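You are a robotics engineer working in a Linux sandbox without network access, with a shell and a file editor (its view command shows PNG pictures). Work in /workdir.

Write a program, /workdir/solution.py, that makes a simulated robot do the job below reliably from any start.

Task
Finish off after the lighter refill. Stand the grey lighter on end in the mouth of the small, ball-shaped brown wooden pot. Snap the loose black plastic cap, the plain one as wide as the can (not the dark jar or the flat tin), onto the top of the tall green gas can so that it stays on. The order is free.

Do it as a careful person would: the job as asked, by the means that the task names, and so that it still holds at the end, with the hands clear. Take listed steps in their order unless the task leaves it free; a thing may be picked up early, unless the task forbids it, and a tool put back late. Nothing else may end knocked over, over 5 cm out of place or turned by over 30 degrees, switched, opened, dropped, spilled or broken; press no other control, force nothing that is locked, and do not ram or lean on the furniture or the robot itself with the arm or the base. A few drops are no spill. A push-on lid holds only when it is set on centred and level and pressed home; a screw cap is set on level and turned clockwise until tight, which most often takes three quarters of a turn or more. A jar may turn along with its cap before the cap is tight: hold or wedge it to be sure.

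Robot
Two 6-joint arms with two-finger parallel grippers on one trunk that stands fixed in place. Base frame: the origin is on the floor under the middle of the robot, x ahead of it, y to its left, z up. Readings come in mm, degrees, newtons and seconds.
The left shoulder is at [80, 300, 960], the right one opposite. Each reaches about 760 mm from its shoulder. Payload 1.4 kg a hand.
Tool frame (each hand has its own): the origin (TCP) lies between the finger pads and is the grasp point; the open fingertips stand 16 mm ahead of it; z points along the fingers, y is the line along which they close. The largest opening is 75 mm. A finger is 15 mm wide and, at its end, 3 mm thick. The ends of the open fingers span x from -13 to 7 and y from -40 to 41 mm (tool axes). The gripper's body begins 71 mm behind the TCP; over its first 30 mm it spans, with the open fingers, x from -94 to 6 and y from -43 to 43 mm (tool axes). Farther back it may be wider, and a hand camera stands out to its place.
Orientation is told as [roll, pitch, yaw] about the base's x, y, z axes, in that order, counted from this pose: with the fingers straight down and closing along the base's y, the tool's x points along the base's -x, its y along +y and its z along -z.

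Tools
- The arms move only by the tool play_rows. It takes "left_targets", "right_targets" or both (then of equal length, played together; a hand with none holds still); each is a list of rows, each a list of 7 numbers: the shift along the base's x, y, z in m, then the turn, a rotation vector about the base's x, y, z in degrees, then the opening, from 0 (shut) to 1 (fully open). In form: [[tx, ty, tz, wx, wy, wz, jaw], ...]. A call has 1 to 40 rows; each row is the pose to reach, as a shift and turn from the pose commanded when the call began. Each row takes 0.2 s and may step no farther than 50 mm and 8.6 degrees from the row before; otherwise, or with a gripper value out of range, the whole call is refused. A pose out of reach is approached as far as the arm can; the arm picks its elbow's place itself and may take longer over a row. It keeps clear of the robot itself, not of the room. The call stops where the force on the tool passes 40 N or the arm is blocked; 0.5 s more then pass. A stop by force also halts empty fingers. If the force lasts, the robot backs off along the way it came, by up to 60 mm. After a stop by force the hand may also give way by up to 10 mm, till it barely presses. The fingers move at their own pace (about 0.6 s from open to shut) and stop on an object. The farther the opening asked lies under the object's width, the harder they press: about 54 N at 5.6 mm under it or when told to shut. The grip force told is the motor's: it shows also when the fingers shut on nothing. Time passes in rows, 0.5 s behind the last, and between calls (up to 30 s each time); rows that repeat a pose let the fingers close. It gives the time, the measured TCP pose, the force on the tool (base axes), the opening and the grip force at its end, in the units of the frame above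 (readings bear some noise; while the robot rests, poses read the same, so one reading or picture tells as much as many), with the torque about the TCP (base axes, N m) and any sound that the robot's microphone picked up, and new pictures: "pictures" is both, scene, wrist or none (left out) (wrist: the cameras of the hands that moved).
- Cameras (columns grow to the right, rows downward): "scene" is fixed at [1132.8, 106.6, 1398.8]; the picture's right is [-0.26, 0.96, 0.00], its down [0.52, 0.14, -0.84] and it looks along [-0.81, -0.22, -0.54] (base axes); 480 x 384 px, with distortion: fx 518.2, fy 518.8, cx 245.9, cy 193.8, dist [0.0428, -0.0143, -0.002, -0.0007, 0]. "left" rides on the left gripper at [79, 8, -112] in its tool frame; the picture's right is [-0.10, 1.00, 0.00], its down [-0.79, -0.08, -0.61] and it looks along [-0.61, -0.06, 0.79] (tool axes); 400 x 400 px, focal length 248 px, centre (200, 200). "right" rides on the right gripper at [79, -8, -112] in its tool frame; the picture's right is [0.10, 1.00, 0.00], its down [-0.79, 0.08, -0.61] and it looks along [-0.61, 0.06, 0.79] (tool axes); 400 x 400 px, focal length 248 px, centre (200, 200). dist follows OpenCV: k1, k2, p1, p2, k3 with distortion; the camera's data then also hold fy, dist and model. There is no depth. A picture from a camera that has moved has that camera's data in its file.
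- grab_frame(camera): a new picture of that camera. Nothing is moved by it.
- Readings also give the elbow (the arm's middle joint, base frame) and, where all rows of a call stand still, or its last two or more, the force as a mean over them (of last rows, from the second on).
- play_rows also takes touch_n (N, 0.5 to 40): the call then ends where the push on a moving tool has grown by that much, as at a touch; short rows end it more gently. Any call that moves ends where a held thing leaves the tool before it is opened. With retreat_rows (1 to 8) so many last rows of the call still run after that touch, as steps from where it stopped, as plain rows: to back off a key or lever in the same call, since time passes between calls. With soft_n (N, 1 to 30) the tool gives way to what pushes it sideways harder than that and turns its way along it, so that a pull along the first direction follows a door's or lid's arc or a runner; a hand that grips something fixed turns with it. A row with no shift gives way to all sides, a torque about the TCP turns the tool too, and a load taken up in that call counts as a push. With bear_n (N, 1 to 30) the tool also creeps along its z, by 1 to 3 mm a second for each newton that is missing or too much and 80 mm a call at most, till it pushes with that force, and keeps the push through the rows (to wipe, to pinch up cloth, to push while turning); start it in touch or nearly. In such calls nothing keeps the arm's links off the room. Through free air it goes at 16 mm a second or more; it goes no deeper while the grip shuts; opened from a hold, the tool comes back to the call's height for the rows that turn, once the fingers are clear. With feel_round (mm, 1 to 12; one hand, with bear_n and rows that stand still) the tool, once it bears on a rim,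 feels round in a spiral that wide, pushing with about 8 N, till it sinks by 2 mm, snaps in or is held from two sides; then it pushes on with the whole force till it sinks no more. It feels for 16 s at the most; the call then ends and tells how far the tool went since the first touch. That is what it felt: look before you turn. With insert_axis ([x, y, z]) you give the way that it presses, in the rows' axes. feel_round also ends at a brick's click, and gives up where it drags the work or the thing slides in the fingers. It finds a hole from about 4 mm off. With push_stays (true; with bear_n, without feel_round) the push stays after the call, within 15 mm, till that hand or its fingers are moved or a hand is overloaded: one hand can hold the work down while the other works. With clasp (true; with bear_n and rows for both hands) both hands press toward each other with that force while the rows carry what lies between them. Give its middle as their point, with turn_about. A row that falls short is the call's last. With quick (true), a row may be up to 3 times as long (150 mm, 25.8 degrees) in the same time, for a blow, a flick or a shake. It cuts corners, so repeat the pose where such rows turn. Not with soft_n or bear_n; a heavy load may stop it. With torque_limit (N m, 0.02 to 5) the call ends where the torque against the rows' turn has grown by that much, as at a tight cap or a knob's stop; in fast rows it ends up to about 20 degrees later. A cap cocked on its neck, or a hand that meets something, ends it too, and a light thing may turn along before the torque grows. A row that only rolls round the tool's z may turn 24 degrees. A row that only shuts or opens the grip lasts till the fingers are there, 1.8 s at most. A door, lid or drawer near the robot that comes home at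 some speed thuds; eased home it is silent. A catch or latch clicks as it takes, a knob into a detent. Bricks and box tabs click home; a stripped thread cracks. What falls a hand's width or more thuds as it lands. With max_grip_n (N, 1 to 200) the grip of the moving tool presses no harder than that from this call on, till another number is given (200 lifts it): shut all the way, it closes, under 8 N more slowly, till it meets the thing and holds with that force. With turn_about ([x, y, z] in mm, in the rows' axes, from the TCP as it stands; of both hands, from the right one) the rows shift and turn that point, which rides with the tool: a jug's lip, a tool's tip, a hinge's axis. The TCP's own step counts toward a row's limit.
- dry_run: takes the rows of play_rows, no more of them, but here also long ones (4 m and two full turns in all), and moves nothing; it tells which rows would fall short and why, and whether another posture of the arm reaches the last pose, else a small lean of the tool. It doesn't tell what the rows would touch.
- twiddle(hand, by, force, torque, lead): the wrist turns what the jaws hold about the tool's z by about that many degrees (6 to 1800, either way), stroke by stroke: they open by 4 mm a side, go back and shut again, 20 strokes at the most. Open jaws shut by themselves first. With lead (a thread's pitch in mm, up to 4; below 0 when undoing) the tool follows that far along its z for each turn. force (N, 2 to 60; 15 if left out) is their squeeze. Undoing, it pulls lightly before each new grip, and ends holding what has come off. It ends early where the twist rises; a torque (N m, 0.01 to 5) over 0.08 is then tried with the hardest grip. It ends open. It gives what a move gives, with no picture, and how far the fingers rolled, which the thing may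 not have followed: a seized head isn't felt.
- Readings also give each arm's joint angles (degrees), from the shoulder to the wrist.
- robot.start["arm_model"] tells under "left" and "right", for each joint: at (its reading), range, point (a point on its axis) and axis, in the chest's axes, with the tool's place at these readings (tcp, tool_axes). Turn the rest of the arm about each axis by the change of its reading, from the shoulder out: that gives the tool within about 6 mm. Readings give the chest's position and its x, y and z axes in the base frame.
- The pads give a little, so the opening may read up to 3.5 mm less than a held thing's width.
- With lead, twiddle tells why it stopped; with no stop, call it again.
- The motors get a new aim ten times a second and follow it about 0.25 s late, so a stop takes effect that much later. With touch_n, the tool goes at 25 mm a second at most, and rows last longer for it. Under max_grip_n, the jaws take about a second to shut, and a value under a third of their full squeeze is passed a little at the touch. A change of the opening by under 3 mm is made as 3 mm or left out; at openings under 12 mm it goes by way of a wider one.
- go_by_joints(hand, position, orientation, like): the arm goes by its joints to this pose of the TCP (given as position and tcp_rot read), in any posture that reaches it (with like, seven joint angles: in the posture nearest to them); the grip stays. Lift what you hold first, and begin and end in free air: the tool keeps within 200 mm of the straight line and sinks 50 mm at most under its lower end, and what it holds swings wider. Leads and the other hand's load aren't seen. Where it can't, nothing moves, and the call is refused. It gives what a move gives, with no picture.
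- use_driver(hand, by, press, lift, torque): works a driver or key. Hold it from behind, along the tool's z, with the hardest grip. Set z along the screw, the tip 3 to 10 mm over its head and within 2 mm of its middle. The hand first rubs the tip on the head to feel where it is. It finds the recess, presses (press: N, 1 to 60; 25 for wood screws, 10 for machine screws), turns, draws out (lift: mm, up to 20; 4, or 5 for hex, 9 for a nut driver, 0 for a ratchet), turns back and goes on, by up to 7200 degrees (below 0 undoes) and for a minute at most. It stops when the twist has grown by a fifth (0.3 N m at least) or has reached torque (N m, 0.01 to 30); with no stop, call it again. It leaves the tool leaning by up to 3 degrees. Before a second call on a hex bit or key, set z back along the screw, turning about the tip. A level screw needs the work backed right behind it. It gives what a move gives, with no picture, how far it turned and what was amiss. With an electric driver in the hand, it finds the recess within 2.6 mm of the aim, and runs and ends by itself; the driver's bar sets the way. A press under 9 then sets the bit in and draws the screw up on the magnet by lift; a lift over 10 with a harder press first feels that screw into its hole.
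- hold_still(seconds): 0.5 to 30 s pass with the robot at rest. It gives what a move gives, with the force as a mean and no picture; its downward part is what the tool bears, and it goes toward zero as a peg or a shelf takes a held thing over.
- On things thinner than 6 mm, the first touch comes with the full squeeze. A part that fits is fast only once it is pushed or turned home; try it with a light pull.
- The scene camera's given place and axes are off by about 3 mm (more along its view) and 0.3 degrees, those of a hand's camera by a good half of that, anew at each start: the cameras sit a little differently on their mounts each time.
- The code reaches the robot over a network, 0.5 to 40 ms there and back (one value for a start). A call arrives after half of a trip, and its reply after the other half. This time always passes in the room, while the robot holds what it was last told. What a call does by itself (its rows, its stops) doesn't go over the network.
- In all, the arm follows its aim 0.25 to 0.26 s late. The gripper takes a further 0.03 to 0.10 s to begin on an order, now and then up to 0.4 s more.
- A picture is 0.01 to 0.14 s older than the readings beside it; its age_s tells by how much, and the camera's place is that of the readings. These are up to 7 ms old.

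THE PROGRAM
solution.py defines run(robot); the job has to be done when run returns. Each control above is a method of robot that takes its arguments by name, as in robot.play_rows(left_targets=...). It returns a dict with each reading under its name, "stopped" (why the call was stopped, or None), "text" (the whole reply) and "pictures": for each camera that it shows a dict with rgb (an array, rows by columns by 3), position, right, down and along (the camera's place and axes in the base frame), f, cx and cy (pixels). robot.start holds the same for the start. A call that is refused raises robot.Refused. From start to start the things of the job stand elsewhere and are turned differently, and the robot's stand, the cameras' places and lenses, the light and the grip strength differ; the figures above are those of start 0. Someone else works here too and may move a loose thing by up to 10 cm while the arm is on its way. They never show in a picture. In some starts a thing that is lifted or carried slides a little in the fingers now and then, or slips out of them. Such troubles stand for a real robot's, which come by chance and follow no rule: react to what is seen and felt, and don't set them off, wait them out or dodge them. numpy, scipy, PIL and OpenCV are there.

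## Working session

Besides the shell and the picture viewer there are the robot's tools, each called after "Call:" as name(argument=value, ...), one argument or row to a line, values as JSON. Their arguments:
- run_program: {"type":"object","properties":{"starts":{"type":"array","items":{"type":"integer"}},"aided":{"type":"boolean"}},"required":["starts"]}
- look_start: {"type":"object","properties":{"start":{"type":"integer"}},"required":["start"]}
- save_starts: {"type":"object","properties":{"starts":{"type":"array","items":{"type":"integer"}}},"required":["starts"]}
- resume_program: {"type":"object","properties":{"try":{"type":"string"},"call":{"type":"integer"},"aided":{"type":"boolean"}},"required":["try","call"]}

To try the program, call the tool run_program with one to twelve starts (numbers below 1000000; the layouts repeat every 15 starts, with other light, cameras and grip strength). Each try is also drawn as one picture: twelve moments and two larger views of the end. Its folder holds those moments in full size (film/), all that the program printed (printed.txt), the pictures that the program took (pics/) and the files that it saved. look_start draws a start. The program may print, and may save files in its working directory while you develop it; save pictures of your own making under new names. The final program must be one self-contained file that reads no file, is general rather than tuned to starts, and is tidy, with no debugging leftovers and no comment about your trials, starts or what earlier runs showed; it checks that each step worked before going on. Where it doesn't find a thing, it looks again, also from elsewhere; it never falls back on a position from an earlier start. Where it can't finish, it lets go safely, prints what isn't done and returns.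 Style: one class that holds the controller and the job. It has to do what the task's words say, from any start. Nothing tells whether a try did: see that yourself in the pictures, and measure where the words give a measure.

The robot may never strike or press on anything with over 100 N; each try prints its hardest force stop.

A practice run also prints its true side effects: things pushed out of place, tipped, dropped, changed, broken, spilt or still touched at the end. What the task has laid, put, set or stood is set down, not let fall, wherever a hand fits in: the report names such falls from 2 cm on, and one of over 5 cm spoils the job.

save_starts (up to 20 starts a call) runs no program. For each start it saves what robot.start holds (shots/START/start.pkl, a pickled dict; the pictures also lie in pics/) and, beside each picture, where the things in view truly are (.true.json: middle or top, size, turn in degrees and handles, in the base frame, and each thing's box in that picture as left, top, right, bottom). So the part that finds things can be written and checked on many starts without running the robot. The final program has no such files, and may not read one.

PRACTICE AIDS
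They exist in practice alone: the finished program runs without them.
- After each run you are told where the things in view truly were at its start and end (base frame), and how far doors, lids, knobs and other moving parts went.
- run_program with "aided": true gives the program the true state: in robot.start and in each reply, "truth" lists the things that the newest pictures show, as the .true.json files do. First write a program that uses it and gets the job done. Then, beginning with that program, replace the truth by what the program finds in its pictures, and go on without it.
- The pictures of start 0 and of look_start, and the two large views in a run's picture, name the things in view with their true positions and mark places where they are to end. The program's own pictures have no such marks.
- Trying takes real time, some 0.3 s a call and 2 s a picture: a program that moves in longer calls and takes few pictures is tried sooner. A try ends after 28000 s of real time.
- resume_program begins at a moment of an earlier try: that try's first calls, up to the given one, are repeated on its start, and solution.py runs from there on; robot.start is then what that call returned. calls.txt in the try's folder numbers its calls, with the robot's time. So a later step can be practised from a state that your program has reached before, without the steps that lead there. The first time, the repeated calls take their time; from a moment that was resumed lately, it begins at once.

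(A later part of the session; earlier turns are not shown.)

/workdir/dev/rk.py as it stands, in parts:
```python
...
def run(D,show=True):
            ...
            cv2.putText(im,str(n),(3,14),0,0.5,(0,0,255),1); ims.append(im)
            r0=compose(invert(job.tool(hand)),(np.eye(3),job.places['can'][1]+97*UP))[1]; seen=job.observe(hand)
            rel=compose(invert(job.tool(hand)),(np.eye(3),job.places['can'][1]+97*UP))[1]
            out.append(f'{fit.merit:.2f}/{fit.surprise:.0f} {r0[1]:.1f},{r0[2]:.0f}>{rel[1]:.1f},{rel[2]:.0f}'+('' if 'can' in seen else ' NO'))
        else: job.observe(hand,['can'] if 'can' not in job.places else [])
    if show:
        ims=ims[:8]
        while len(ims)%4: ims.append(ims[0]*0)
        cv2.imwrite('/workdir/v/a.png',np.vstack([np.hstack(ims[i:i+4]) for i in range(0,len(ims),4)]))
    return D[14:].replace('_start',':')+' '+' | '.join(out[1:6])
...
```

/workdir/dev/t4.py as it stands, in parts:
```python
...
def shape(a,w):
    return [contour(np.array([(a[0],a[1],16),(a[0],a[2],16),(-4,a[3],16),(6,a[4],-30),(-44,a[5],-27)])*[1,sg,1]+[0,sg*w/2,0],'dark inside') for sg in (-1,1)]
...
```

Call:
run_program(
  starts=[412827,681125,565833,145045,347956,980775,910964,256337,48703,804634,792652,609803],
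)

```text
start 412827: the program ran to its end; ended at 207 s after 113 calls; force stops 0; side effects: none; picture: runs/074_start412827/film.png
truly, at the start (base frame, mm): pocket lighter middle [478.0, 45.0, 768.0], turned -85.0 degrees; small wooden pot middle [710.0, -154.0, 784.0], turned 13.0 degrees; butane can middle [499.0, 113.0, 857.0], turned -75.0 degrees; square file middle [433.0, 267.0, 763.0], turned -65.0 degrees; mechanical pencil middle [499.0, 219.0, 764.0], turned -48.0 degrees; steel micro spatula middle [465.0, 155.0, 762.0], turned 6.0 degrees; stubby screwdriver middle [562.0, 221.0, 770.0], turned 14.0 degrees; ballpoint pen middle [566.0, 215.0, 765.0], turned -94.0 degrees; clipper lever middle [604.0, 291.0, 767.0], turned to -0.0 degrees (shut 0.0, open 360.0); nail clipper middle [605.0, 293.0, 765.0], turned -109.0 degrees; brass spacer middle [618.0, 331.0, 764.0], turned 16.0 degrees; chewing gum pack middle [617.0, 234.0, 764.0], turned -39.0 degrees; thick filling nozzle middle [450.0, 78.0, 767.0], turned 0.0 degrees; splitter lead middle [580.0, 142.0, 764.0]; splitter lead middle [588.0, 138.0, 764.0]; smoked box lid middle [682.0, 311.0, 863.0], turned to -0.0 degrees (shut 0.0, open 110.0)
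truly, at the end (base frame, mm): pocket lighter middle [711.0, -153.0, 804.0], turned -71.0 degrees; small wooden pot middle [710.0, -154.0, 784.0], turned 13.0 degrees; butane can middle [501.0, 113.0, 857.0], turned -75.0 degrees; can cap middle [501.0, 113.0, 959.0], turned 22.0 degrees; square file middle [433.0, 267.0, 763.0], turned -65.0 degrees; mechanical pencil middle [499.0, 219.0, 764.0], turned -48.0 degrees; stubby screwdriver middle [562.0, 221.0, 770.0], turned 14.0 degrees; ballpoint pen middle [566.0, 215.0, 765.0], turned -94.0 degrees; clipper lever middle [604.0, 291.0, 767.0], turned to -0.0 degrees (shut 0.0, open 360.0); nail clipper middle [605.0, 293.0, 765.0], turned -109.0 degrees; splitter lead middle [580.0, 142.0, 764.0]; splitter socket middle [552.0, 97.0, 765.0], turned 82.0 degrees; paper tissue strip middle [480.0, 26.0, 761.0], its own corners [[427.0, -143.0, 760.0], [522.0, -143.0, 760.0], [545.0, 195.0, 771.0], [441.0, 179.0, 763.0]], 100% lying open; splitter lead middle [588.0, 138.0, 764.0]; chewing gum pack middle [617.0, 234.0, 764.0], turned -39.0 degrees; splitter socket middle [565.0, 95.0, 765.0], turned 88.0 degrees
truly, parts that move: clipper lever turns from 0 (shut) to 360 (open) degrees: -0 at the start, -0 to -0 on the way, -0 at the end; smoked box lid turns from 0 (shut) to 110 (open) degrees: -0 at the start, -0 to -0 on the way, -0 at the end; valve stem slides from 0 (shut) to 2 (open) mm: -0 at the start, -0 to -0 on the way, -0 at the end; gas lever slides from 0 (shut) to 3 (open) mm: -0 at the start, -0 to -0 on the way, -0 at the end; torch button slides from 0 (shut) to 2 (open) mm: -0 at the start, -0 to -0 on the way, -0 at the end

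start 681125: the program ran to its end; ended at 200 s after 103 calls; force stops 0; side effects: none; picture: runs/074_start681125/film.png
truly, at the start (base frame, mm): pocket lighter middle [478.0, 45.0, 768.0], turned -85.0 degrees; small wooden pot middle [723.0, -156.0, 784.0], turned -59.0 degrees; butane can middle [499.0, 113.0, 857.0], turned -75.0 degrees; square file middle [433.0, 267.0, 763.0], turned -65.0 degrees; mechanical pencil middle [499.0, 219.0, 764.0], turned -48.0 degrees; steel micro spatula middle [465.0, 155.0, 762.0], turned 6.0 degrees; stubby screwdriver middle [562.0, 221.0, 770.0], turned 14.0 degrees; ballpoint pen middle [566.0, 215.0, 765.0], turned -94.0 degrees; clipper lever middle [604.0, 291.0, 767.0], turned to -0.0 degrees (shut 0.0, open 360.0); nail clipper middle [605.0, 293.0, 765.0], turned -109.0 degrees; brass spacer middle [618.0, 331.0, 764.0], turned 16.0 degrees; thick filling nozzle middle [450.0, 78.0, 767.0], turned 0.0 degrees; chewing gum pack middle [617.0, 234.0, 764.0], turned -39.0 degrees; splitter lead middle [580.0, 142.0, 764.0]; splitter lead middle [588.0, 138.0, 764.0]; splitter socket middle [552.0, 97.0, 765.0], turned 82.0 degrees
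truly, at the end (base frame, mm): pocket lighter middle [729.0, -154.0, 805.0], turned -70.0 degrees; small wooden pot middle [723.0, -156.0, 784.0], turned -59.0 degrees; butane can middle [499.0, 113.0, 857.0], turned -75.0 degrees; can cap middle [498.0, 114.0, 959.0], turned 21.0 degrees; square file middle [433.0, 267.0, 763.0], turned -65.0 degrees; mechanical pencil middle [499.0, 219.0, 764.0], turned -48.0 degrees; stubby screwdriver middle [562.0, 221.0, 770.0], turned 14.0 degrees; ballpoint pen middle [566.0, 215.0, 765.0], turned -94.0 degrees; clipper lever middle [604.0, 291.0, 767.0], turned to -0.0 degrees (shut 0.0, open 360.0); nail clipper middle [605.0, 293.0, 765.0], turned -109.0 degrees; splitter lead middle [580.0, 142.0, 764.0]; splitter socket middle [552.0, 97.0, 765.0], turned 82.0 degrees; paper tissue strip middle [480.0, 26.0, 761.0], its own corners [[427.0, -143.0, 760.0], [523.0, -143.0, 760.0], [545.0, 195.0, 772.0], [441.0, 179.0, 763.0]], 100% lying open; splitter lead middle [588.0, 138.0, 764.0]; chewing gum pack middle [617.0, 234.0, 764.0], turned -39.0 degrees; splitter socket middle [565.0, 95.0, 765.0], turned 88.0 degrees
truly, parts that move: clipper lever turns from 0 (shut) to 360 (open) degrees: -0 at the start, -0 to -0 on the way, -0 at the end; gas lever slides from 0 (shut) to 3 (open) mm: -0 at the start, -0 to -0 on the way, -0 at the end; valve stem slides from 0 (shut) to 2 (open) mm: -0 at the start, -0 to -0 on the way, -0 at the end; torch button slides from 0 (shut) to 2 (open) mm: -0 at the start, -0 to -0 on the way, -0 at the end

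start 565833: the program ran to its end; ended at 208 s after 107 calls; force stops 0; side effects: none; picture: runs/074_start565833/film.png
truly, at the start (base frame, mm): pocket lighter middle [478.0, 45.0, 768.0], turned -85.0 degrees; small wooden pot middle [635.0, -175.0, 784.0], turned -178.0 degrees; butane can middle [499.0, 113.0, 857.0], turned -75.0 degrees; square file middle [433.0, 267.0, 763.0], turned -65.0 degrees; mechanical pencil middle [499.0, 219.0, 764.0], turned -48.0 degrees; steel micro spatula middle [465.0, 155.0, 762.0], turned 6.0 degrees; stubby screwdriver middle [562.0, 221.0, 770.0], turned 14.0 degrees; ballpoint pen middle [566.0, 215.0, 765.0], turned -94.0 degrees; clipper lever middle [604.0, 291.0, 767.0], turned to -0.0 degrees (shut 0.0, open 360.0); nail clipper middle [605.0, 293.0, 765.0], turned -109.0 degrees; brass spacer middle [618.0, 331.0, 764.0], turned 16.0 degrees; thick filling nozzle middle [450.0, 78.0, 767.0], turned 0.0 degrees; chewing gum pack middle [617.0, 234.0, 764.0], turned -39.0 degrees; splitter lead middle [580.0, 142.0, 764.0]; splitter lead middle [588.0, 138.0, 764.0]; splitter socket middle [552.0, 97.0, 765.0], turned 82.0 degrees
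truly, at the end (base frame, mm): pocket lighter middle [635.0, -175.0, 804.0], turned -74.0 degrees; small wooden pot middle [635.0, -175.0, 784.0], turned -178.0 degrees; butane can middle [500.0, 114.0, 857.0], turned -75.0 degrees; can cap middle [500.0, 114.0, 959.0], turned 11.0 degrees; stubby screwdriver middle [562.0, 221.0, 770.0], turned 14.0 degrees; thick filling nozzle middle [450.0, 78.0, 767.0], turned 0.0 degrees; ballpoint pen middle [566.0, 215.0, 765.0], turned -94.0 degrees; clipper lever middle [604.0, 291.0, 767.0], turned to -0.0 degrees (shut 0.0, open 360.0); splitter lead middle [580.0, 142.0, 764.0]; nail clipper middle [605.0, 293.0, 765.0], turned -109.0 degrees; splitter socket middle [552.0, 97.0, 765.0], turned 82.0 degrees; paper tissue strip middle [480.0, 26.0, 761.0], its own corners [[427.0, -143.0, 760.0], [523.0, -143.0, 760.0], [545.0, 195.0, 772.0], [441.0, 179.0, 762.0]], 100% lying open; splitter lead middle [588.0, 138.0, 764.0]; chewing gum pack middle [617.0, 234.0, 764.0], turned -39.0 degrees; splitter socket middle [565.0, 95.0, 765.0], turned 88.0 degrees; thin gold ring middle [583.0, 118.0, 762.0], turned 19.0 degrees
truly, parts that move: clipper lever turns from 0 (shut) to 360 (open) degrees: -0 at the start, -0 to -0 on the way, -0 at the end; gas lever slides from 0 (shut) to 3 (open) mm: -0 at the start, -0 to -0 on the way, -0 at the end; torch button slides from 0 (shut) to 2 (open) mm: -0 at the start, -0 to -0 on the way, -0 at the end; spark wheel turns from 0 (shut) to 360 (open) degrees: 0 at the start, 0 to 0 on the way, 0 at the end; valve stem slides from 0 (shut) to 2 (open) mm: -0 at the start, -0 to -0 on the way, -0 at the end

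start 145045: the program ran to its end; ended at 218 s after 122 calls; force stops 0; side effects: none; picture: runs/074_start145045/film.png
truly, at the start (base frame, mm): pocket lighter middle [478.0, 95.0, 768.0], turned -85.0 degrees; small wooden pot middle [570.0, -241.0, 784.0], turned -122.0 degrees; butane can middle [499.0, 163.0, 857.0], turned -75.0 degrees; square file middle [433.0, 317.0, 763.0], turned -65.0 degrees; mechanical pencil middle [499.0, 269.0, 764.0], turned -48.0 degrees; steel micro spatula middle [465.0, 205.0, 762.0], turned 6.0 degrees; stubby screwdriver middle [562.0, 271.0, 770.0], turned 14.0 degrees; ballpoint pen middle [566.0, 265.0, 765.0], turned -94.0 degrees; thick filling nozzle middle [450.0, 128.0, 767.0], turned 0.0 degrees; clipper lever middle [604.0, 341.0, 767.0], turned to -0.0 degrees (shut 0.0, open 360.0); splitter lead middle [580.0, 192.0, 764.0]; nail clipper middle [605.0, 343.0, 765.0], turned -109.0 degrees; splitter socket middle [552.0, 147.0, 765.0], turned 82.0 degrees; chewing gum pack middle [617.0, 284.0, 764.0], turned -39.0 degrees; splitter lead middle [588.0, 188.0, 764.0]; thin gold ring middle [583.0, 168.0, 762.0], turned 19.0 degrees
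truly, at the end (base frame, mm): pocket lighter middle [570.0, -240.0, 804.0], turned -76.0 degrees; small wooden pot middle [570.0, -241.0, 784.0], turned -121.0 degrees; butane can middle [500.0, 163.0, 857.0], turned -75.0 degrees; can cap middle [500.0, 163.0, 959.0], turned 11.0 degrees; mechanical pencil middle [499.0, 269.0, 764.0], turned -48.0 degrees; stubby screwdriver middle [562.0, 271.0, 770.0], turned 14.0 degrees; ballpoint pen middle [566.0, 265.0, 765.0], turned -94.0 degrees; paper tissue strip middle [480.0, 76.0, 761.0], its own corners [[428.0, -93.0, 760.0], [523.0, -93.0, 760.0], [545.0, 245.0, 771.0], [441.0, 229.0, 763.0]], 100% lying open; splitter socket middle [552.0, 147.0, 765.0], turned 82.0 degrees; splitter lead middle [580.0, 192.0, 764.0]; push pin middle [488.0, 55.0, 765.0], turned 76.0 degrees; splitter socket middle [565.0, 145.0, 765.0], turned 88.0 degrees; splitter lead middle [588.0, 188.0, 764.0]; thin gold ring middle [583.0, 168.0, 762.0], turned 19.0 degrees; clipper lever middle [604.0, 341.0, 767.0], turned to -0.0 degrees (shut 0.0, open 360.0); chewing gum pack middle [617.0, 284.0, 764.0], turned -39.0 degrees
truly, parts that move: clipper lever turns from 0 (shut) to 360 (open) degrees: -0 at the start, -0 to -0 on the way, -0 at the end; gas lever slides from 0 (shut) to 3 (open) mm: -0 at the start, -0 to -0 on the way, -0 at the end; spark wheel turns from 0 (shut) to 360 (open) degrees: 0 at the start, 0 to 0 on the way, 0 at the end; torch button slides from 0 (shut) to 2 (open) mm: -0 at the start, -0 to -0 on the way, -0 at the end; valve stem slides from 0 (shut) to 2 (open) mm: -0 at the start, -0 to -0 on the way, -0 at the end

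start 347956: the program ran to its end; ended at 216 s after 122 calls; force stops 0; side effects: none; picture: runs/074_start347956/film.png
truly, at the start (base frame, mm): pocket lighter middle [478.0, 45.0, 768.0], turned -85.0 degrees; small wooden pot middle [586.0, -285.0, 784.0], turned -130.0 degrees; butane can middle [499.0, 113.0, 857.0], turned -75.0 degrees; square file middle [433.0, 267.0, 763.0], turned -65.0 degrees; mechanical pencil middle [499.0, 219.0, 764.0], turned -48.0 degrees; steel micro spatula middle [465.0, 155.0, 762.0], turned 6.0 degrees; stubby screwdriver middle [562.0, 221.0, 770.0], turned 14.0 degrees; ballpoint pen middle [566.0, 215.0, 765.0], turned -94.0 degrees; clipper lever middle [604.0, 291.0, 767.0], turned to -0.0 degrees (shut 0.0, open 360.0); nail clipper middle [605.0, 293.0, 765.0], turned -109.0 degrees; brass spacer middle [618.0, 331.0, 764.0], turned 16.0 degrees; thick filling nozzle middle [450.0, 78.0, 767.0], turned 0.0 degrees; chewing gum pack middle [617.0, 234.0, 764.0], turned -39.0 degrees; splitter lead middle [580.0, 142.0, 764.0]; splitter lead middle [588.0, 138.0, 764.0]; splitter socket middle [552.0, 97.0, 765.0], turned 82.0 degrees
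truly, at the end (base frame, mm): pocket lighter middle [588.0, -285.0, 804.0], turned -86.0 degrees; small wooden pot middle [586.0, -285.0, 784.0], turned -130.0 degrees; butane can middle [497.0, 113.0, 857.0], turned -75.0 degrees; can cap middle [496.0, 112.0, 959.0], turned 10.0 degrees; mechanical pencil middle [499.0, 219.0, 764.0], turned -48.0 degrees; stubby screwdriver middle [562.0, 221.0, 770.0], turned 14.0 degrees; ballpoint pen middle [566.0, 215.0, 765.0], turned -94.0 degrees; clipper lever middle [604.0, 291.0, 767.0], turned to -0.0 degrees (shut 0.0, open 360.0); nail clipper middle [605.0, 293.0, 765.0], turned -109.0 degrees; splitter lead middle [580.0, 142.0, 764.0]; splitter socket middle [552.0, 97.0, 765.0], turned 82.0 degrees; paper tissue strip middle [480.0, 26.0, 761.0], its own corners [[427.0, -143.0, 760.0], [523.0, -143.0, 760.0], [545.0, 195.0, 771.0], [441.0, 179.0, 763.0]], 100% lying open; splitter lead middle [588.0, 138.0, 764.0]; chewing gum pack middle [617.0, 234.0, 764.0], turned -39.0 degrees; splitter socket middle [565.0, 95.0, 765.0], turned 88.0 degrees; thin gold ring middle [583.0, 118.0, 762.0], turned 19.0 degrees
truly, parts that move: clipper lever turns from 0 (shut) to 360 (open) degrees: -0 at the start, -0 to -0 on the way, -0 at the end; valve stem slides from 0 (shut) to 2 (open) mm: -0 at the start, -0 to -0 on the way, -0 at the end; gas lever slides from 0 (shut) to 3 (open) mm: -0 at the start, -0 to -0 on the way, -0 at the end; spark wheel turns from 0 (shut) to 360 (open) degrees: 0 at the start, 0 to 0 on the way, 0 at the end; torch button slides from 0 (shut) to 2 (open) mm: -0 at the start, -0 to -0 on the way, -0 at the end

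start 980775: the program ran to its end; ended at 222 s after 121 calls; force stops 0; side effects: none; picture: runs/074_start980775/film.png
truly, at the start (base frame, mm): pocket lighter middle [528.0, 45.0, 768.0], turned -85.0 degrees; small wooden pot middle [569.0, -249.0, 784.0], turned 132.0 degrees; butane can middle [549.0, 113.0, 857.0], turned -75.0 degrees; square file middle [483.0, 267.0, 763.0], turned -65.0 degrees; mechanical pencil middle [549.0, 219.0, 764.0], turned -48.0 degrees; steel micro spatula middle [515.0, 155.0, 762.0], turned 6.0 degrees; stubby screwdriver middle [612.0, 221.0, 770.0], turned 14.0 degrees; ballpoint pen middle [616.0, 215.0, 765.0], turned -94.0 degrees; thick filling nozzle middle [500.0, 78.0, 767.0], turned 0.0 degrees; clipper lever middle [654.0, 291.0, 767.0], turned to -0.0 degrees (shut 0.0, open 360.0); nail clipper middle [655.0, 293.0, 765.0], turned -109.0 degrees; brass spacer middle [668.0, 331.0, 764.0], turned 16.0 degrees; chewing gum pack middle [667.0, 234.0, 764.0], turned -39.0 degrees; splitter lead middle [630.0, 142.0, 764.0]; splitter socket middle [602.0, 97.0, 765.0], turned 82.0 degrees; splitter lead middle [638.0, 138.0, 764.0]
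truly, at the end (base frame, mm): pocket lighter middle [570.0, -247.0, 804.0], turned -82.0 degrees; small wooden pot middle [569.0, -249.0, 784.0], turned 132.0 degrees; butane can middle [548.0, 114.0, 857.0], turned -75.0 degrees; square file middle [483.0, 267.0, 763.0], turned -65.0 degrees; can cap middle [548.0, 114.0, 959.0], turned 10.0 degrees; steel micro spatula middle [515.0, 155.0, 762.0], turned 6.0 degrees; mechanical pencil middle [549.0, 219.0, 764.0], turned -48.0 degrees; thick filling nozzle middle [500.0, 78.0, 767.0], turned 0.0 degrees; stubby screwdriver middle [612.0, 221.0, 770.0], turned 14.0 degrees; ballpoint pen middle [616.0, 215.0, 765.0], turned -94.0 degrees; paper tissue strip middle [530.0, 26.0, 761.0], its own corners [[477.0, -143.0, 760.0], [573.0, -143.0, 760.0], [595.0, 195.0, 772.0], [491.0, 179.0, 763.0]], 100% lying open; splitter socket middle [602.0, 97.0, 765.0], turned 82.0 degrees; clipper lever middle [654.0, 291.0, 767.0], turned to -0.0 degrees (shut 0.0, open 360.0); splitter lead middle [630.0, 142.0, 764.0]; nail clipper middle [655.0, 293.0, 765.0], turned -109.0 degrees; splitter lead middle [638.0, 138.0, 764.0]
truly, parts that move: clipper lever turns from 0 (shut) to 360 (open) degrees: -0 at the start, -0 to -0 on the way, -0 at the end; gas lever slides from 0 (shut) to 3 (open) mm: -0 at the start, -0 to -0 on the way, -0 at the end; torch button slides from 0 (shut) to 2 (open) mm: -0 at the start, -0 to -0 on the way, -0 at the end; spark wheel turns from 0 (shut) to 360 (open) degrees: 0 at the start, 0 to 0 on the way, 0 at the end; valve stem slides from 0 (shut) to 2 (open) mm: -0 at the start, -0 to -0 on the way, -0 at the end

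start 910964: the program ran to its end; ended at 205 s after 106 calls; force stops 0; side effects: none; picture: runs/074_start910964/film.png
truly, at the start (base frame, mm): pocket lighter middle [478.0, -5.0, 768.0], turned -85.0 degrees; small wooden pot middle [590.0, -236.0, 784.0], turned -103.0 degrees; butane can middle [499.0, 63.0, 857.0], turned -75.0 degrees; square file middle [433.0, 217.0, 763.0], turned -65.0 degrees; mechanical pencil middle [499.0, 169.0, 764.0], turned -48.0 degrees; steel micro spatula middle [465.0, 105.0, 762.0], turned 6.0 degrees; push pin middle [488.0, -47.0, 765.0], turned 76.0 degrees; can cap middle [600.0, -100.0, 778.0], turned 0.0 degrees; ballpoint pen middle [566.0, 165.0, 765.0], turned -94.0 degrees; paper tissue strip middle [480.0, -24.0, 761.0], its own corners [[427.0, -193.0, 760.0], [523.0, -193.0, 760.0], [545.0, 145.0, 771.0], [441.0, 129.0, 763.0]], 100% lying open; clipper lever middle [604.0, 241.0, 767.0], turned to -0.0 degrees (shut 0.0, open 360.0); nail clipper middle [605.0, 243.0, 765.0], turned -109.0 degrees; thick filling nozzle middle [450.0, 28.0, 767.0], turned 0.0 degrees; brass spacer middle [618.0, 281.0, 764.0], turned 16.0 degrees; chewing gum pack middle [617.0, 184.0, 764.0], turned -39.0 degrees; wrapped plaster middle [569.0, -10.0, 760.0], its own corners [[546.0, -51.0, 760.0], [611.0, 9.0, 760.0], [611.0, 9.0, 760.0], [531.0, -27.0, 761.0]], 100% lying open
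truly, at the end (base frame, mm): pocket lighter middle [591.0, -238.0, 804.0], turned -80.0 degrees; small wooden pot middle [590.0, -236.0, 784.0], turned -103.0 degrees; butane can middle [503.0, 61.0, 857.0], turned -76.0 degrees; can cap middle [503.0, 61.0, 959.0], turned -13.0 degrees; stubby screwdriver middle [562.0, 171.0, 770.0], turned 14.0 degrees; ballpoint pen middle [566.0, 165.0, 765.0], turned -94.0 degrees; thick filling nozzle middle [451.0, 28.0, 767.0], turned 0.0 degrees; clipper lever middle [604.0, 241.0, 767.0], turned to -0.0 degrees (shut 0.0, open 360.0); nail clipper middle [605.0, 243.0, 765.0], turned -109.0 degrees; push pin middle [488.0, -46.0, 765.0], turned 75.0 degrees; brass spacer middle [618.0, 281.0, 764.0], turned 16.0 degrees; chewing gum pack middle [617.0, 184.0, 764.0], turned -39.0 degrees; paper tissue strip middle [480.0, -25.0, 761.0], its own corners [[427.0, -194.0, 760.0], [522.0, -194.0, 760.0], [546.0, 145.0, 771.0], [441.0, 129.0, 763.0]], 100% lying open; splitter lead middle [580.0, 92.0, 764.0]; smoked box lid middle [682.0, 261.0, 863.0], turned to -0.0 degrees (shut 0.0, open 110.0); splitter lead middle [588.0, 88.0, 764.0]
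truly, parts that move: clipper lever turns from 0 (shut) to 360 (open) degrees: -0 at the start, -0 to -0 on the way, -0 at the end; torch button slides from 0 (shut) to 2 (open) mm: -0 at the start, -0 to -0 on the way, -0 at the end; gas lever slides from 0 (shut) to 3 (open) mm: -0 at the start, -0 to -0 on the way, -0 at the end; spark wheel turns from 0 (shut) to 360 (open) degrees: 0 at the start, 0 to 0 on the way, 0 at the end; valve stem slides from 0 (shut) to 2 (open) mm: -0 at the start, -0 to -0 on the way, -0 at the end; smoked box lid turns from 0 (shut) to 110 (open) degrees: -0 at the start, -0 to -0 on the way, -0 at the end

start 256337: the program ran to its end; ended at 228 s after 130 calls; force stops 0; side effects: none; picture: runs/074_start256337/film.png
truly, at the start (base frame, mm): pocket lighter middle [478.0, -5.0, 768.0], turned -85.0 degrees; small wooden pot middle [581.0, -265.0, 784.0], turned 71.0 degrees; butane can middle [499.0, 63.0, 857.0], turned -75.0 degrees; square file middle [433.0, 217.0, 763.0], turned -65.0 degrees; mechanical pencil middle [499.0, 169.0, 764.0], turned -48.0 degrees; steel micro spatula middle [465.0, 105.0, 762.0], turned 6.0 degrees; push pin middle [488.0, -47.0, 765.0], turned 76.0 degrees; stubby screwdriver middle [562.0, 171.0, 770.0], turned 14.0 degrees; can cap middle [600.0, -100.0, 778.0], turned 0.0 degrees; ballpoint pen middle [566.0, 165.0, 765.0], turned -94.0 degrees; paper tissue strip middle [480.0, -24.0, 761.0], its own corners [[427.0, -193.0, 760.0], [523.0, -193.0, 760.0], [545.0, 145.0, 771.0], [441.0, 129.0, 763.0]], 100% lying open; clipper lever middle [604.0, 241.0, 767.0], turned to -0.0 degrees (shut 0.0, open 360.0); thick filling nozzle middle [450.0, 28.0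, 767.0], turned 0.0 degrees; nail clipper middle [605.0, 243.0, 765.0], turned -109.0 degrees; brass spacer middle [618.0, 281.0, 764.0], turned 16.0 degrees; chewing gum pack middle [617.0, 184.0, 764.0], turned -39.0 degrees
truly, at the end (base frame, mm): pocket lighter middle [582.0, -264.0, 804.0], turned -82.0 degrees; small wooden pot middle [581.0, -265.0, 784.0], turned 71.0 degrees; butane can middle [498.0, 62.0, 857.0], turned -75.0 degrees; can cap middle [498.0, 62.0, 959.0], turned -8.0 degrees; mechanical pencil middle [499.0, 169.0, 764.0], turned -48.0 degrees; stubby screwdriver middle [562.0, 171.0, 770.0], turned 14.0 degrees; ballpoint pen middle [566.0, 165.0, 765.0], turned -94.0 degrees; thick filling nozzle middle [450.0, 29.0, 767.0], turned 1.0 degrees; push pin middle [488.0, -46.0, 765.0], turned 75.0 degrees; clipper lever middle [604.0, 241.0, 767.0], turned to -0.0 degrees (shut 0.0, open 360.0); nail clipper middle [605.0, 243.0, 765.0], turned -109.0 degrees; brass spacer middle [618.0, 281.0, 764.0], turned 16.0 degrees; paper tissue strip middle [480.0, -24.0, 761.0], its own corners [[426.0, -193.0, 760.0], [521.0, -193.0, 760.0], [546.0, 145.0, 771.0], [441.0, 130.0, 763.0]], 100% lying open; chewing gum pack middle [617.0, 184.0, 764.0], turned -39.0 degrees; splitter lead middle [580.0, 92.0, 764.0]; splitter socket middle [552.0, 47.0, 765.0], turned 82.0 degrees
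truly, parts that move: clipper lever turns from 0 (shut) to 360 (open) degrees: -0 at the start, -0 to -0 on the way, -0 at the end; torch button slides from 0 (shut) to 2 (open) mm: -0 at the start, -0 to -0 on the way, -0 at the end; gas lever slides from 0 (shut) to 3 (open) mm: -0 at the start, -0 to -0 on the way, -0 at the end; spark wheel turns from 0 (shut) to 360 (open) degrees: 0 at the start, 0 to 0 on the way, 0 at the end; valve stem slides from 0 (shut) to 2 (open) mm: -0 at the start, -0 to -0 on the way, -0 at the end; smoked box lid turns from 0 (shut) to 110 (open) degrees: -0 at the start, -0 to -0 on the way, -0 at the end
Setback: the way to the cap is blocked.

start 48703: the program ran to its end; ended at 226 s after 124 calls; force stops 0; side effects: none; picture: runs/074_start48703/film.png
truly, at the start (base frame, mm): pocket lighter middle [528.0, 95.0, 768.0], turned -85.0 degrees; small wooden pot middle [636.0, -224.0, 784.0], turned 173.0 degrees; butane can middle [549.0, 163.0, 857.0], turned -75.0 degrees; square file middle [483.0, 317.0, 763.0], turned -65.0 degrees; steel micro spatula middle [515.0, 205.0, 762.0], turned 6.0 degrees; mechanical pencil middle [549.0, 269.0, 764.0], turned -48.0 degrees; stubby screwdriver middle [612.0, 271.0, 770.0], turned 14.0 degrees; thick filling nozzle middle [500.0, 128.0, 767.0], turned 0.0 degrees; ballpoint pen middle [616.0, 265.0, 765.0], turned -94.0 degrees; splitter lead middle [630.0, 192.0, 764.0]; clipper lever middle [654.0, 341.0, 767.0], turned to -0.0 degrees (shut 0.0, open 360.0); paper tissue strip middle [530.0, 76.0, 761.0], its own corners [[477.0, -93.0, 760.0], [573.0, -93.0, 760.0], [595.0, 245.0, 771.0], [491.0, 229.0, 763.0]], 100% lying open; splitter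 socket middle [602.0, 147.0, 765.0], turned 82.0 degrees; nail clipper middle [655.0, 343.0, 765.0], turned -109.0 degrees; splitter lead middle [638.0, 188.0, 764.0]; chewing gum pack middle [667.0, 284.0, 764.0], turned -39.0 degrees
truly, at the end (base frame, mm): pocket lighter middle [636.0, -224.0, 804.0], turned -79.0 degrees; small wooden pot middle [636.0, -224.0, 784.0], turned 173.0 degrees; butane can middle [548.0, 165.0, 857.0], turned -75.0 degrees; can cap middle [548.0, 165.0, 959.0], turned 11.0 degrees; square file middle [483.0, 317.0, 763.0], turned -65.0 degrees; mechanical pencil middle [549.0, 269.0, 764.0], turned -48.0 degrees; spark wheel middle [636.0, -226.0, 843.0], turned to 0.0 degrees (shut 0.0, open 360.0); stubby screwdriver middle [612.0, 271.0, 770.0], turned 14.0 degrees; paper tissue strip middle [529.0, 73.0, 761.0], its own corners [[474.0, -95.0, 760.0], [569.0, -96.0, 760.0], [596.0, 240.0, 772.0], [492.0, 228.0, 764.0]], 100% lying open; ballpoint pen middle [616.0, 265.0, 765.0], turned -94.0 degrees; splitter socket middle [602.0, 147.0, 765.0], turned 82.0 degrees; push pin middle [536.0, 52.0, 765.0], turned 76.0 degrees; splitter lead middle [630.0, 192.0, 764.0]; splitter socket middle [615.0, 145.0, 765.0], turned 88.0 degrees; splitter lead middle [638.0, 188.0, 764.0]; thin gold ring middle [633.0, 168.0, 762.0], turned 19.0 degrees
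truly, parts that move: clipper lever turns from 0 (shut) to 360 (open) degrees: -0 at the start, -0 to -0 on the way, -0 at the end; gas lever slides from 0 (shut) to 3 (open) mm: -0 at the start, -0 to -0 on the way, -0 at the end; spark wheel turns from 0 (shut) to 360 (open) degrees: 0 at the start, 0 to 0 on the way, 0 at the end; valve stem slides from 0 (shut) to 2 (open) mm: -0 at the start, -0 to -0 on the way, -0 at the end
Setback: the left arm cannot reach.

start 804634: the program ran to its end; ended at 211 s after 111 calls; force stops 0; side effects: none; picture: runs/074_start804634/film.png
truly, at the start (base frame, mm): pocket lighter middle [478.0, 45.0, 768.0], turned -85.0 degrees; small wooden pot middle [501.0, -195.0, 784.0], turned -97.0 degrees; butane can middle [499.0, 113.0, 857.0], turned -75.0 degrees; square file middle [433.0, 267.0, 763.0], turned -65.0 degrees; mechanical pencil middle [499.0, 219.0, 764.0], turned -48.0 degrees; steel micro spatula middle [465.0, 155.0, 762.0], turned 6.0 degrees; stubby screwdriver middle [562.0, 221.0, 770.0], turned 14.0 degrees; ballpoint pen middle [566.0, 215.0, 765.0], turned -94.0 degrees; clipper lever middle [604.0, 291.0, 767.0], turned to -0.0 degrees (shut 0.0, open 360.0); nail clipper middle [605.0, 293.0, 765.0], turned -109.0 degrees; brass spacer middle [618.0, 331.0, 764.0], turned 16.0 degrees; thick filling nozzle middle [450.0, 78.0, 767.0], turned 0.0 degrees; chewing gum pack middle [617.0, 234.0, 764.0], turned -39.0 degrees; splitter lead middle [580.0, 142.0, 764.0]; splitter lead middle [588.0, 138.0, 764.0]; splitter socket middle [552.0, 97.0, 765.0], turned 82.0 degrees
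truly, at the end (base frame, mm): pocket lighter middle [505.0, -194.0, 804.0], turned -72.0 degrees; small wooden pot middle [501.0, -195.0, 784.0], turned -97.0 degrees; butane can middle [500.0, 114.0, 857.0], turned -75.0 degrees; can cap middle [500.0, 114.0, 959.0], turned 10.0 degrees; square file middle [433.0, 267.0, 763.0], turned -65.0 degrees; mechanical pencil middle [499.0, 219.0, 764.0], turned -48.0 degrees; stubby screwdriver middle [562.0, 221.0, 770.0], turned 14.0 degrees; ballpoint pen middle [566.0, 215.0, 765.0], turned -94.0 degrees; clipper lever middle [604.0, 291.0, 767.0], turned to -0.0 degrees (shut 0.0, open 360.0); nail clipper middle [605.0, 293.0, 765.0], turned -109.0 degrees; splitter lead middle [580.0, 142.0, 764.0]; splitter socket middle [552.0, 97.0, 765.0], turned 82.0 degrees; paper tissue strip middle [480.0, 26.0, 761.0], its own corners [[427.0, -143.0, 760.0], [523.0, -143.0, 760.0], [545.0, 195.0, 772.0], [441.0, 179.0, 763.0]], 100% lying open; splitter lead middle [588.0, 138.0, 764.0]; chewing gum pack middle [617.0, 234.0, 764.0], turned -39.0 degrees; splitter socket middle [565.0, 95.0, 765.0], turned 88.0 degrees
truly, parts that move: clipper lever turns from 0 (shut) to 360 (open) degrees: -0 at the start, -0 to -0 on the way, -0 at the end; gas lever slides from 0 (shut) to 3 (open) mm: -0 at the start, -0 to -0 on the way, -0 at the end; spark wheel turns from 0 (shut) to 360 (open) degrees: 0 at the start, 0 to 0 on the way, 0 at the end; valve stem slides from 0 (shut) to 2 (open) mm: -0 at the start, -0 to -0 on the way, -0 at the end; torch button slides from 0 (shut) to 2 (open) mm: -0 at the start, -0 to -0 on the way, -0 at the end

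start 792652: the program ran to its end; ended at 209 s after 114 calls; force stops 0; side effects: none; picture: runs/074_start792652/film.png
truly, at the start (base frame, mm): pocket lighter middle [478.0, 45.0, 768.0], turned -85.0 degrees; small wooden pot middle [647.0, -277.0, 784.0], turned -46.0 degrees; butane can middle [499.0, 113.0, 857.0], turned -75.0 degrees; square file middle [433.0, 267.0, 763.0], turned -65.0 degrees; mechanical pencil middle [499.0, 219.0, 764.0], turned -48.0 degrees; steel micro spatula middle [465.0, 155.0, 762.0], turned 6.0 degrees; stubby screwdriver middle [562.0, 221.0, 770.0], turned 14.0 degrees; ballpoint pen middle [566.0, 215.0, 765.0], turned -94.0 degrees; clipper lever middle [604.0, 291.0, 767.0], turned to -0.0 degrees (shut 0.0, open 360.0); nail clipper middle [605.0, 293.0, 765.0], turned -109.0 degrees; brass spacer middle [618.0, 331.0, 764.0], turned 16.0 degrees; thick filling nozzle middle [450.0, 78.0, 767.0], turned 0.0 degrees; chewing gum pack middle [617.0, 234.0, 764.0], turned -39.0 degrees; splitter lead middle [580.0, 142.0, 764.0]; splitter lead middle [588.0, 138.0, 764.0]; splitter socket middle [552.0, 97.0, 765.0], turned 82.0 degrees
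truly, at the end (base frame, mm): pocket lighter middle [648.0, -275.0, 804.0], turned -82.0 degrees; small wooden pot middle [647.0, -277.0, 784.0], turned -46.0 degrees; butane can middle [500.0, 113.0, 857.0], turned -75.0 degrees; can cap middle [500.0, 113.0, 959.0], turned 11.0 degrees; square file middle [433.0, 267.0, 763.0], turned -65.0 degrees; mechanical pencil middle [499.0, 219.0, 764.0], turned -48.0 degrees; stubby screwdriver middle [562.0, 221.0, 770.0], turned 14.0 degrees; ballpoint pen middle [566.0, 215.0, 765.0], turned -94.0 degrees; clipper lever middle [604.0, 291.0, 767.0], turned to -0.0 degrees (shut 0.0, open 360.0); nail clipper middle [605.0, 293.0, 765.0], turned -109.0 degrees; splitter lead middle [580.0, 142.0, 764.0]; splitter socket middle [552.0, 97.0, 765.0], turned 82.0 degrees; paper tissue strip middle [480.0, 26.0, 761.0], its own corners [[428.0, -143.0, 760.0], [523.0, -143.0, 760.0], [545.0, 196.0, 771.0], [441.0, 179.0, 763.0]], 100% lying open; splitter lead middle [588.0, 138.0, 764.0]; chewing gum pack middle [617.0, 234.0, 764.0], turned -39.0 degrees; splitter socket middle [565.0, 95.0, 765.0], turned 88.0 degrees
truly, parts that move: clipper lever turns from 0 (shut) to 360 (open) degrees: -0 at the start, -0 to -0 on the way, -0 at the end; gas lever slides from 0 (shut) to 3 (open) mm: -0 at the start, -0 to -0 on the way, -0 at the end; spark wheel turns from 0 (shut) to 360 (open) degrees: 0 at the start, 0 to 0 on the way, 0 at the end; valve stem slides from 0 (shut) to 2 (open) mm: -0 at the start, -0 to -0 on the way, -0 at the end; torch button slides from 0 (shut) to 2 (open) mm: -0 at the start, -0 to -0 on the way, -0 at the end

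start 609803: the program ran to its end; ended at 202 s after 103 calls; force stops 0; side effects: none; picture: runs/074_start609803/film.png
truly, at the start (base frame, mm): pocket lighter middle [478.0, 45.0, 768.0], turned -85.0 degrees; small wooden pot middle [653.0, -243.0, 784.0], turned -151.0 degrees; butane can middle [499.0, 113.0, 857.0], turned -75.0 degrees; square file middle [433.0, 267.0, 763.0], turned -65.0 degrees; mechanical pencil middle [499.0, 219.0, 764.0], turned -48.0 degrees; steel micro spatula middle [465.0, 155.0, 762.0], turned 6.0 degrees; stubby screwdriver middle [562.0, 221.0, 770.0], turned 14.0 degrees; ballpoint pen middle [566.0, 215.0, 765.0], turned -94.0 degrees; clipper lever middle [604.0, 291.0, 767.0], turned to -0.0 degrees (shut 0.0, open 360.0); nail clipper middle [605.0, 293.0, 765.0], turned -109.0 degrees; brass spacer middle [618.0, 331.0, 764.0], turned 16.0 degrees; chewing gum pack middle [617.0, 234.0, 764.0], turned -39.0 degrees; thick filling nozzle middle [450.0, 78.0, 767.0], turned 0.0 degrees; splitter lead middle [580.0, 142.0, 764.0]; splitter lead middle [588.0, 138.0, 764.0]; smoked box lid middle [682.0, 311.0, 863.0], turned to -0.0 degrees (shut 0.0, open 110.0)
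truly, at the end (base frame, mm): pocket lighter middle [654.0, -242.0, 804.0], turned -78.0 degrees; small wooden pot middle [653.0, -243.0, 784.0], turned -151.0 degrees; butane can middle [500.0, 113.0, 857.0], turned -75.0 degrees; can cap middle [500.0, 113.0, 959.0], turned 9.0 degrees; square file middle [433.0, 267.0, 763.0], turned -65.0 degrees; mechanical pencil middle [499.0, 219.0, 764.0], turned -48.0 degrees; stubby screwdriver middle [562.0, 221.0, 770.0], turned 14.0 degrees; ballpoint pen middle [566.0, 215.0, 765.0], turned -94.0 degrees; clipper lever middle [604.0, 291.0, 767.0], turned to -0.0 degrees (shut 0.0, open 360.0); splitter lead middle [580.0, 142.0, 764.0]; splitter socket middle [552.0, 97.0, 765.0], turned 82.0 degrees; paper tissue strip middle [480.0, 26.0, 761.0], its own corners [[427.0, -143.0, 760.0], [523.0, -143.0, 760.0], [545.0, 195.0, 772.0], [441.0, 179.0, 763.0]], 100% lying open; nail clipper middle [605.0, 293.0, 765.0], turned -109.0 degrees; splitter lead middle [588.0, 138.0, 764.0]; chewing gum pack middle [617.0, 234.0, 764.0], turned -39.0 degrees; splitter socket middle [565.0, 95.0, 765.0], turned 88.0 degrees
truly, parts that move: clipper lever turns from 0 (shut) to 360 (open) degrees: -0 at the start, -0 to -0 on the way, -0 at the end; smoked box lid turns from 0 (shut) to 110 (open) degrees: -0 at the start, -0 to -0 on the way, -0 at the end; gas lever slides from 0 (shut) to 3 (open) mm: -0 at the start, -0 to -0 on the way, -0 at the end; valve stem slides from 0 (shut) to 2 (open) mm: -0 at the start, -0 to -0 on the way, -0 at the end; torch button slides from 0 (shut) to 2 (open) mm: -0 at the start, -0 to -0 on the way, -0 at the end
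```

```bash
cd /workdir; python3 - <<'E'
import glob,cv2,numpy as np
ims=[]
for d in sorted(glob.glob('/workdir/runs/074_*')):
    im=cv2.imread(sorted(glob.glob(d+'/film/*.png'))[-1]); h,w=im.shape[:2]
    im=cv2.resize(im[int(h*.18):int(h*.8),int(w*.12):int(w*.78)],(370,278),interpolation=cv2.INTER_AREA)
    cv2.putText(im,d.split('start')[1],(3,14),0,0.5,(0,0,255),1); ims.append(im)
cv2.imwrite('/workdir/v/a.png',np.vstack([np.hstack(ims[i:i+4]) for i in (0,4,8)]))
E
cmp solution.py runs/074_start609803/solution.py && cmp solution.py keep/final_076.py && echo same; grep -nE "open\(|pickle|truth|breakpoint|TODO" solution.py; grep -c "^class " solution.py; grep -n "print(" solution.py; grep -oE "#.*" solution.py | cut -c1-110 | tr '\n' '|'
```

```text
same
1
1374:                    print(f'Setback: {trouble}.')
1386:            print('Not done: the cap is not snapped onto the can.')
1388:            print('Not done: the lighter does not stand in the pot.')
# the desk lamp stands beyond this corner|# Geometry|# Shapes. Each has its origin in the middle of its foot and its z along its axis.|# Vision|# Kinematics|# radius and length|# low fingers that close from afar would gather up paper under the thing|# first push, main push, pull|# sought with a hand's camera first|# the first two only until a look shows otherwise|# Where the hands are|# Moving|# either ends the call where the arm has got to|# it may well be there still|# for the way up, across and down|# Looking|# a plain rod's outline can slip along itself|# Grasping|# The cap|# it may be on the can after all|# the joints may stick, and a cap that drops can land askew|# only once: from so near, any upright line may pass for a side of the can|# a stop only cuts the push short|# the can may have come down elsewhere|#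 The lighter|# held so that tilting the hand up stands it up|# The whole job|# with its fingers raised, an arm reaches farther|# the loose cap may have been in the way|
```

View /workdir/v/a.png

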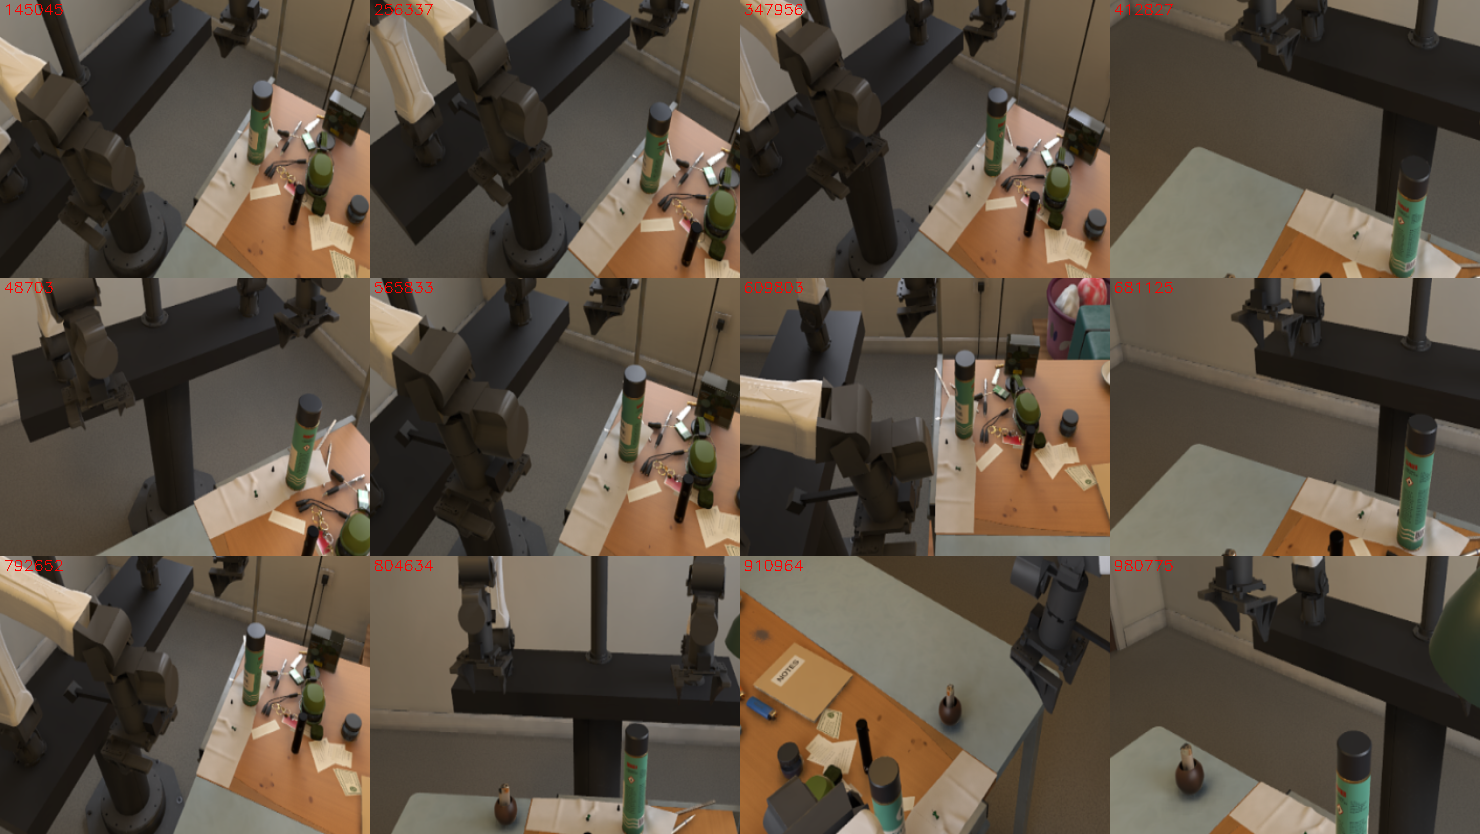

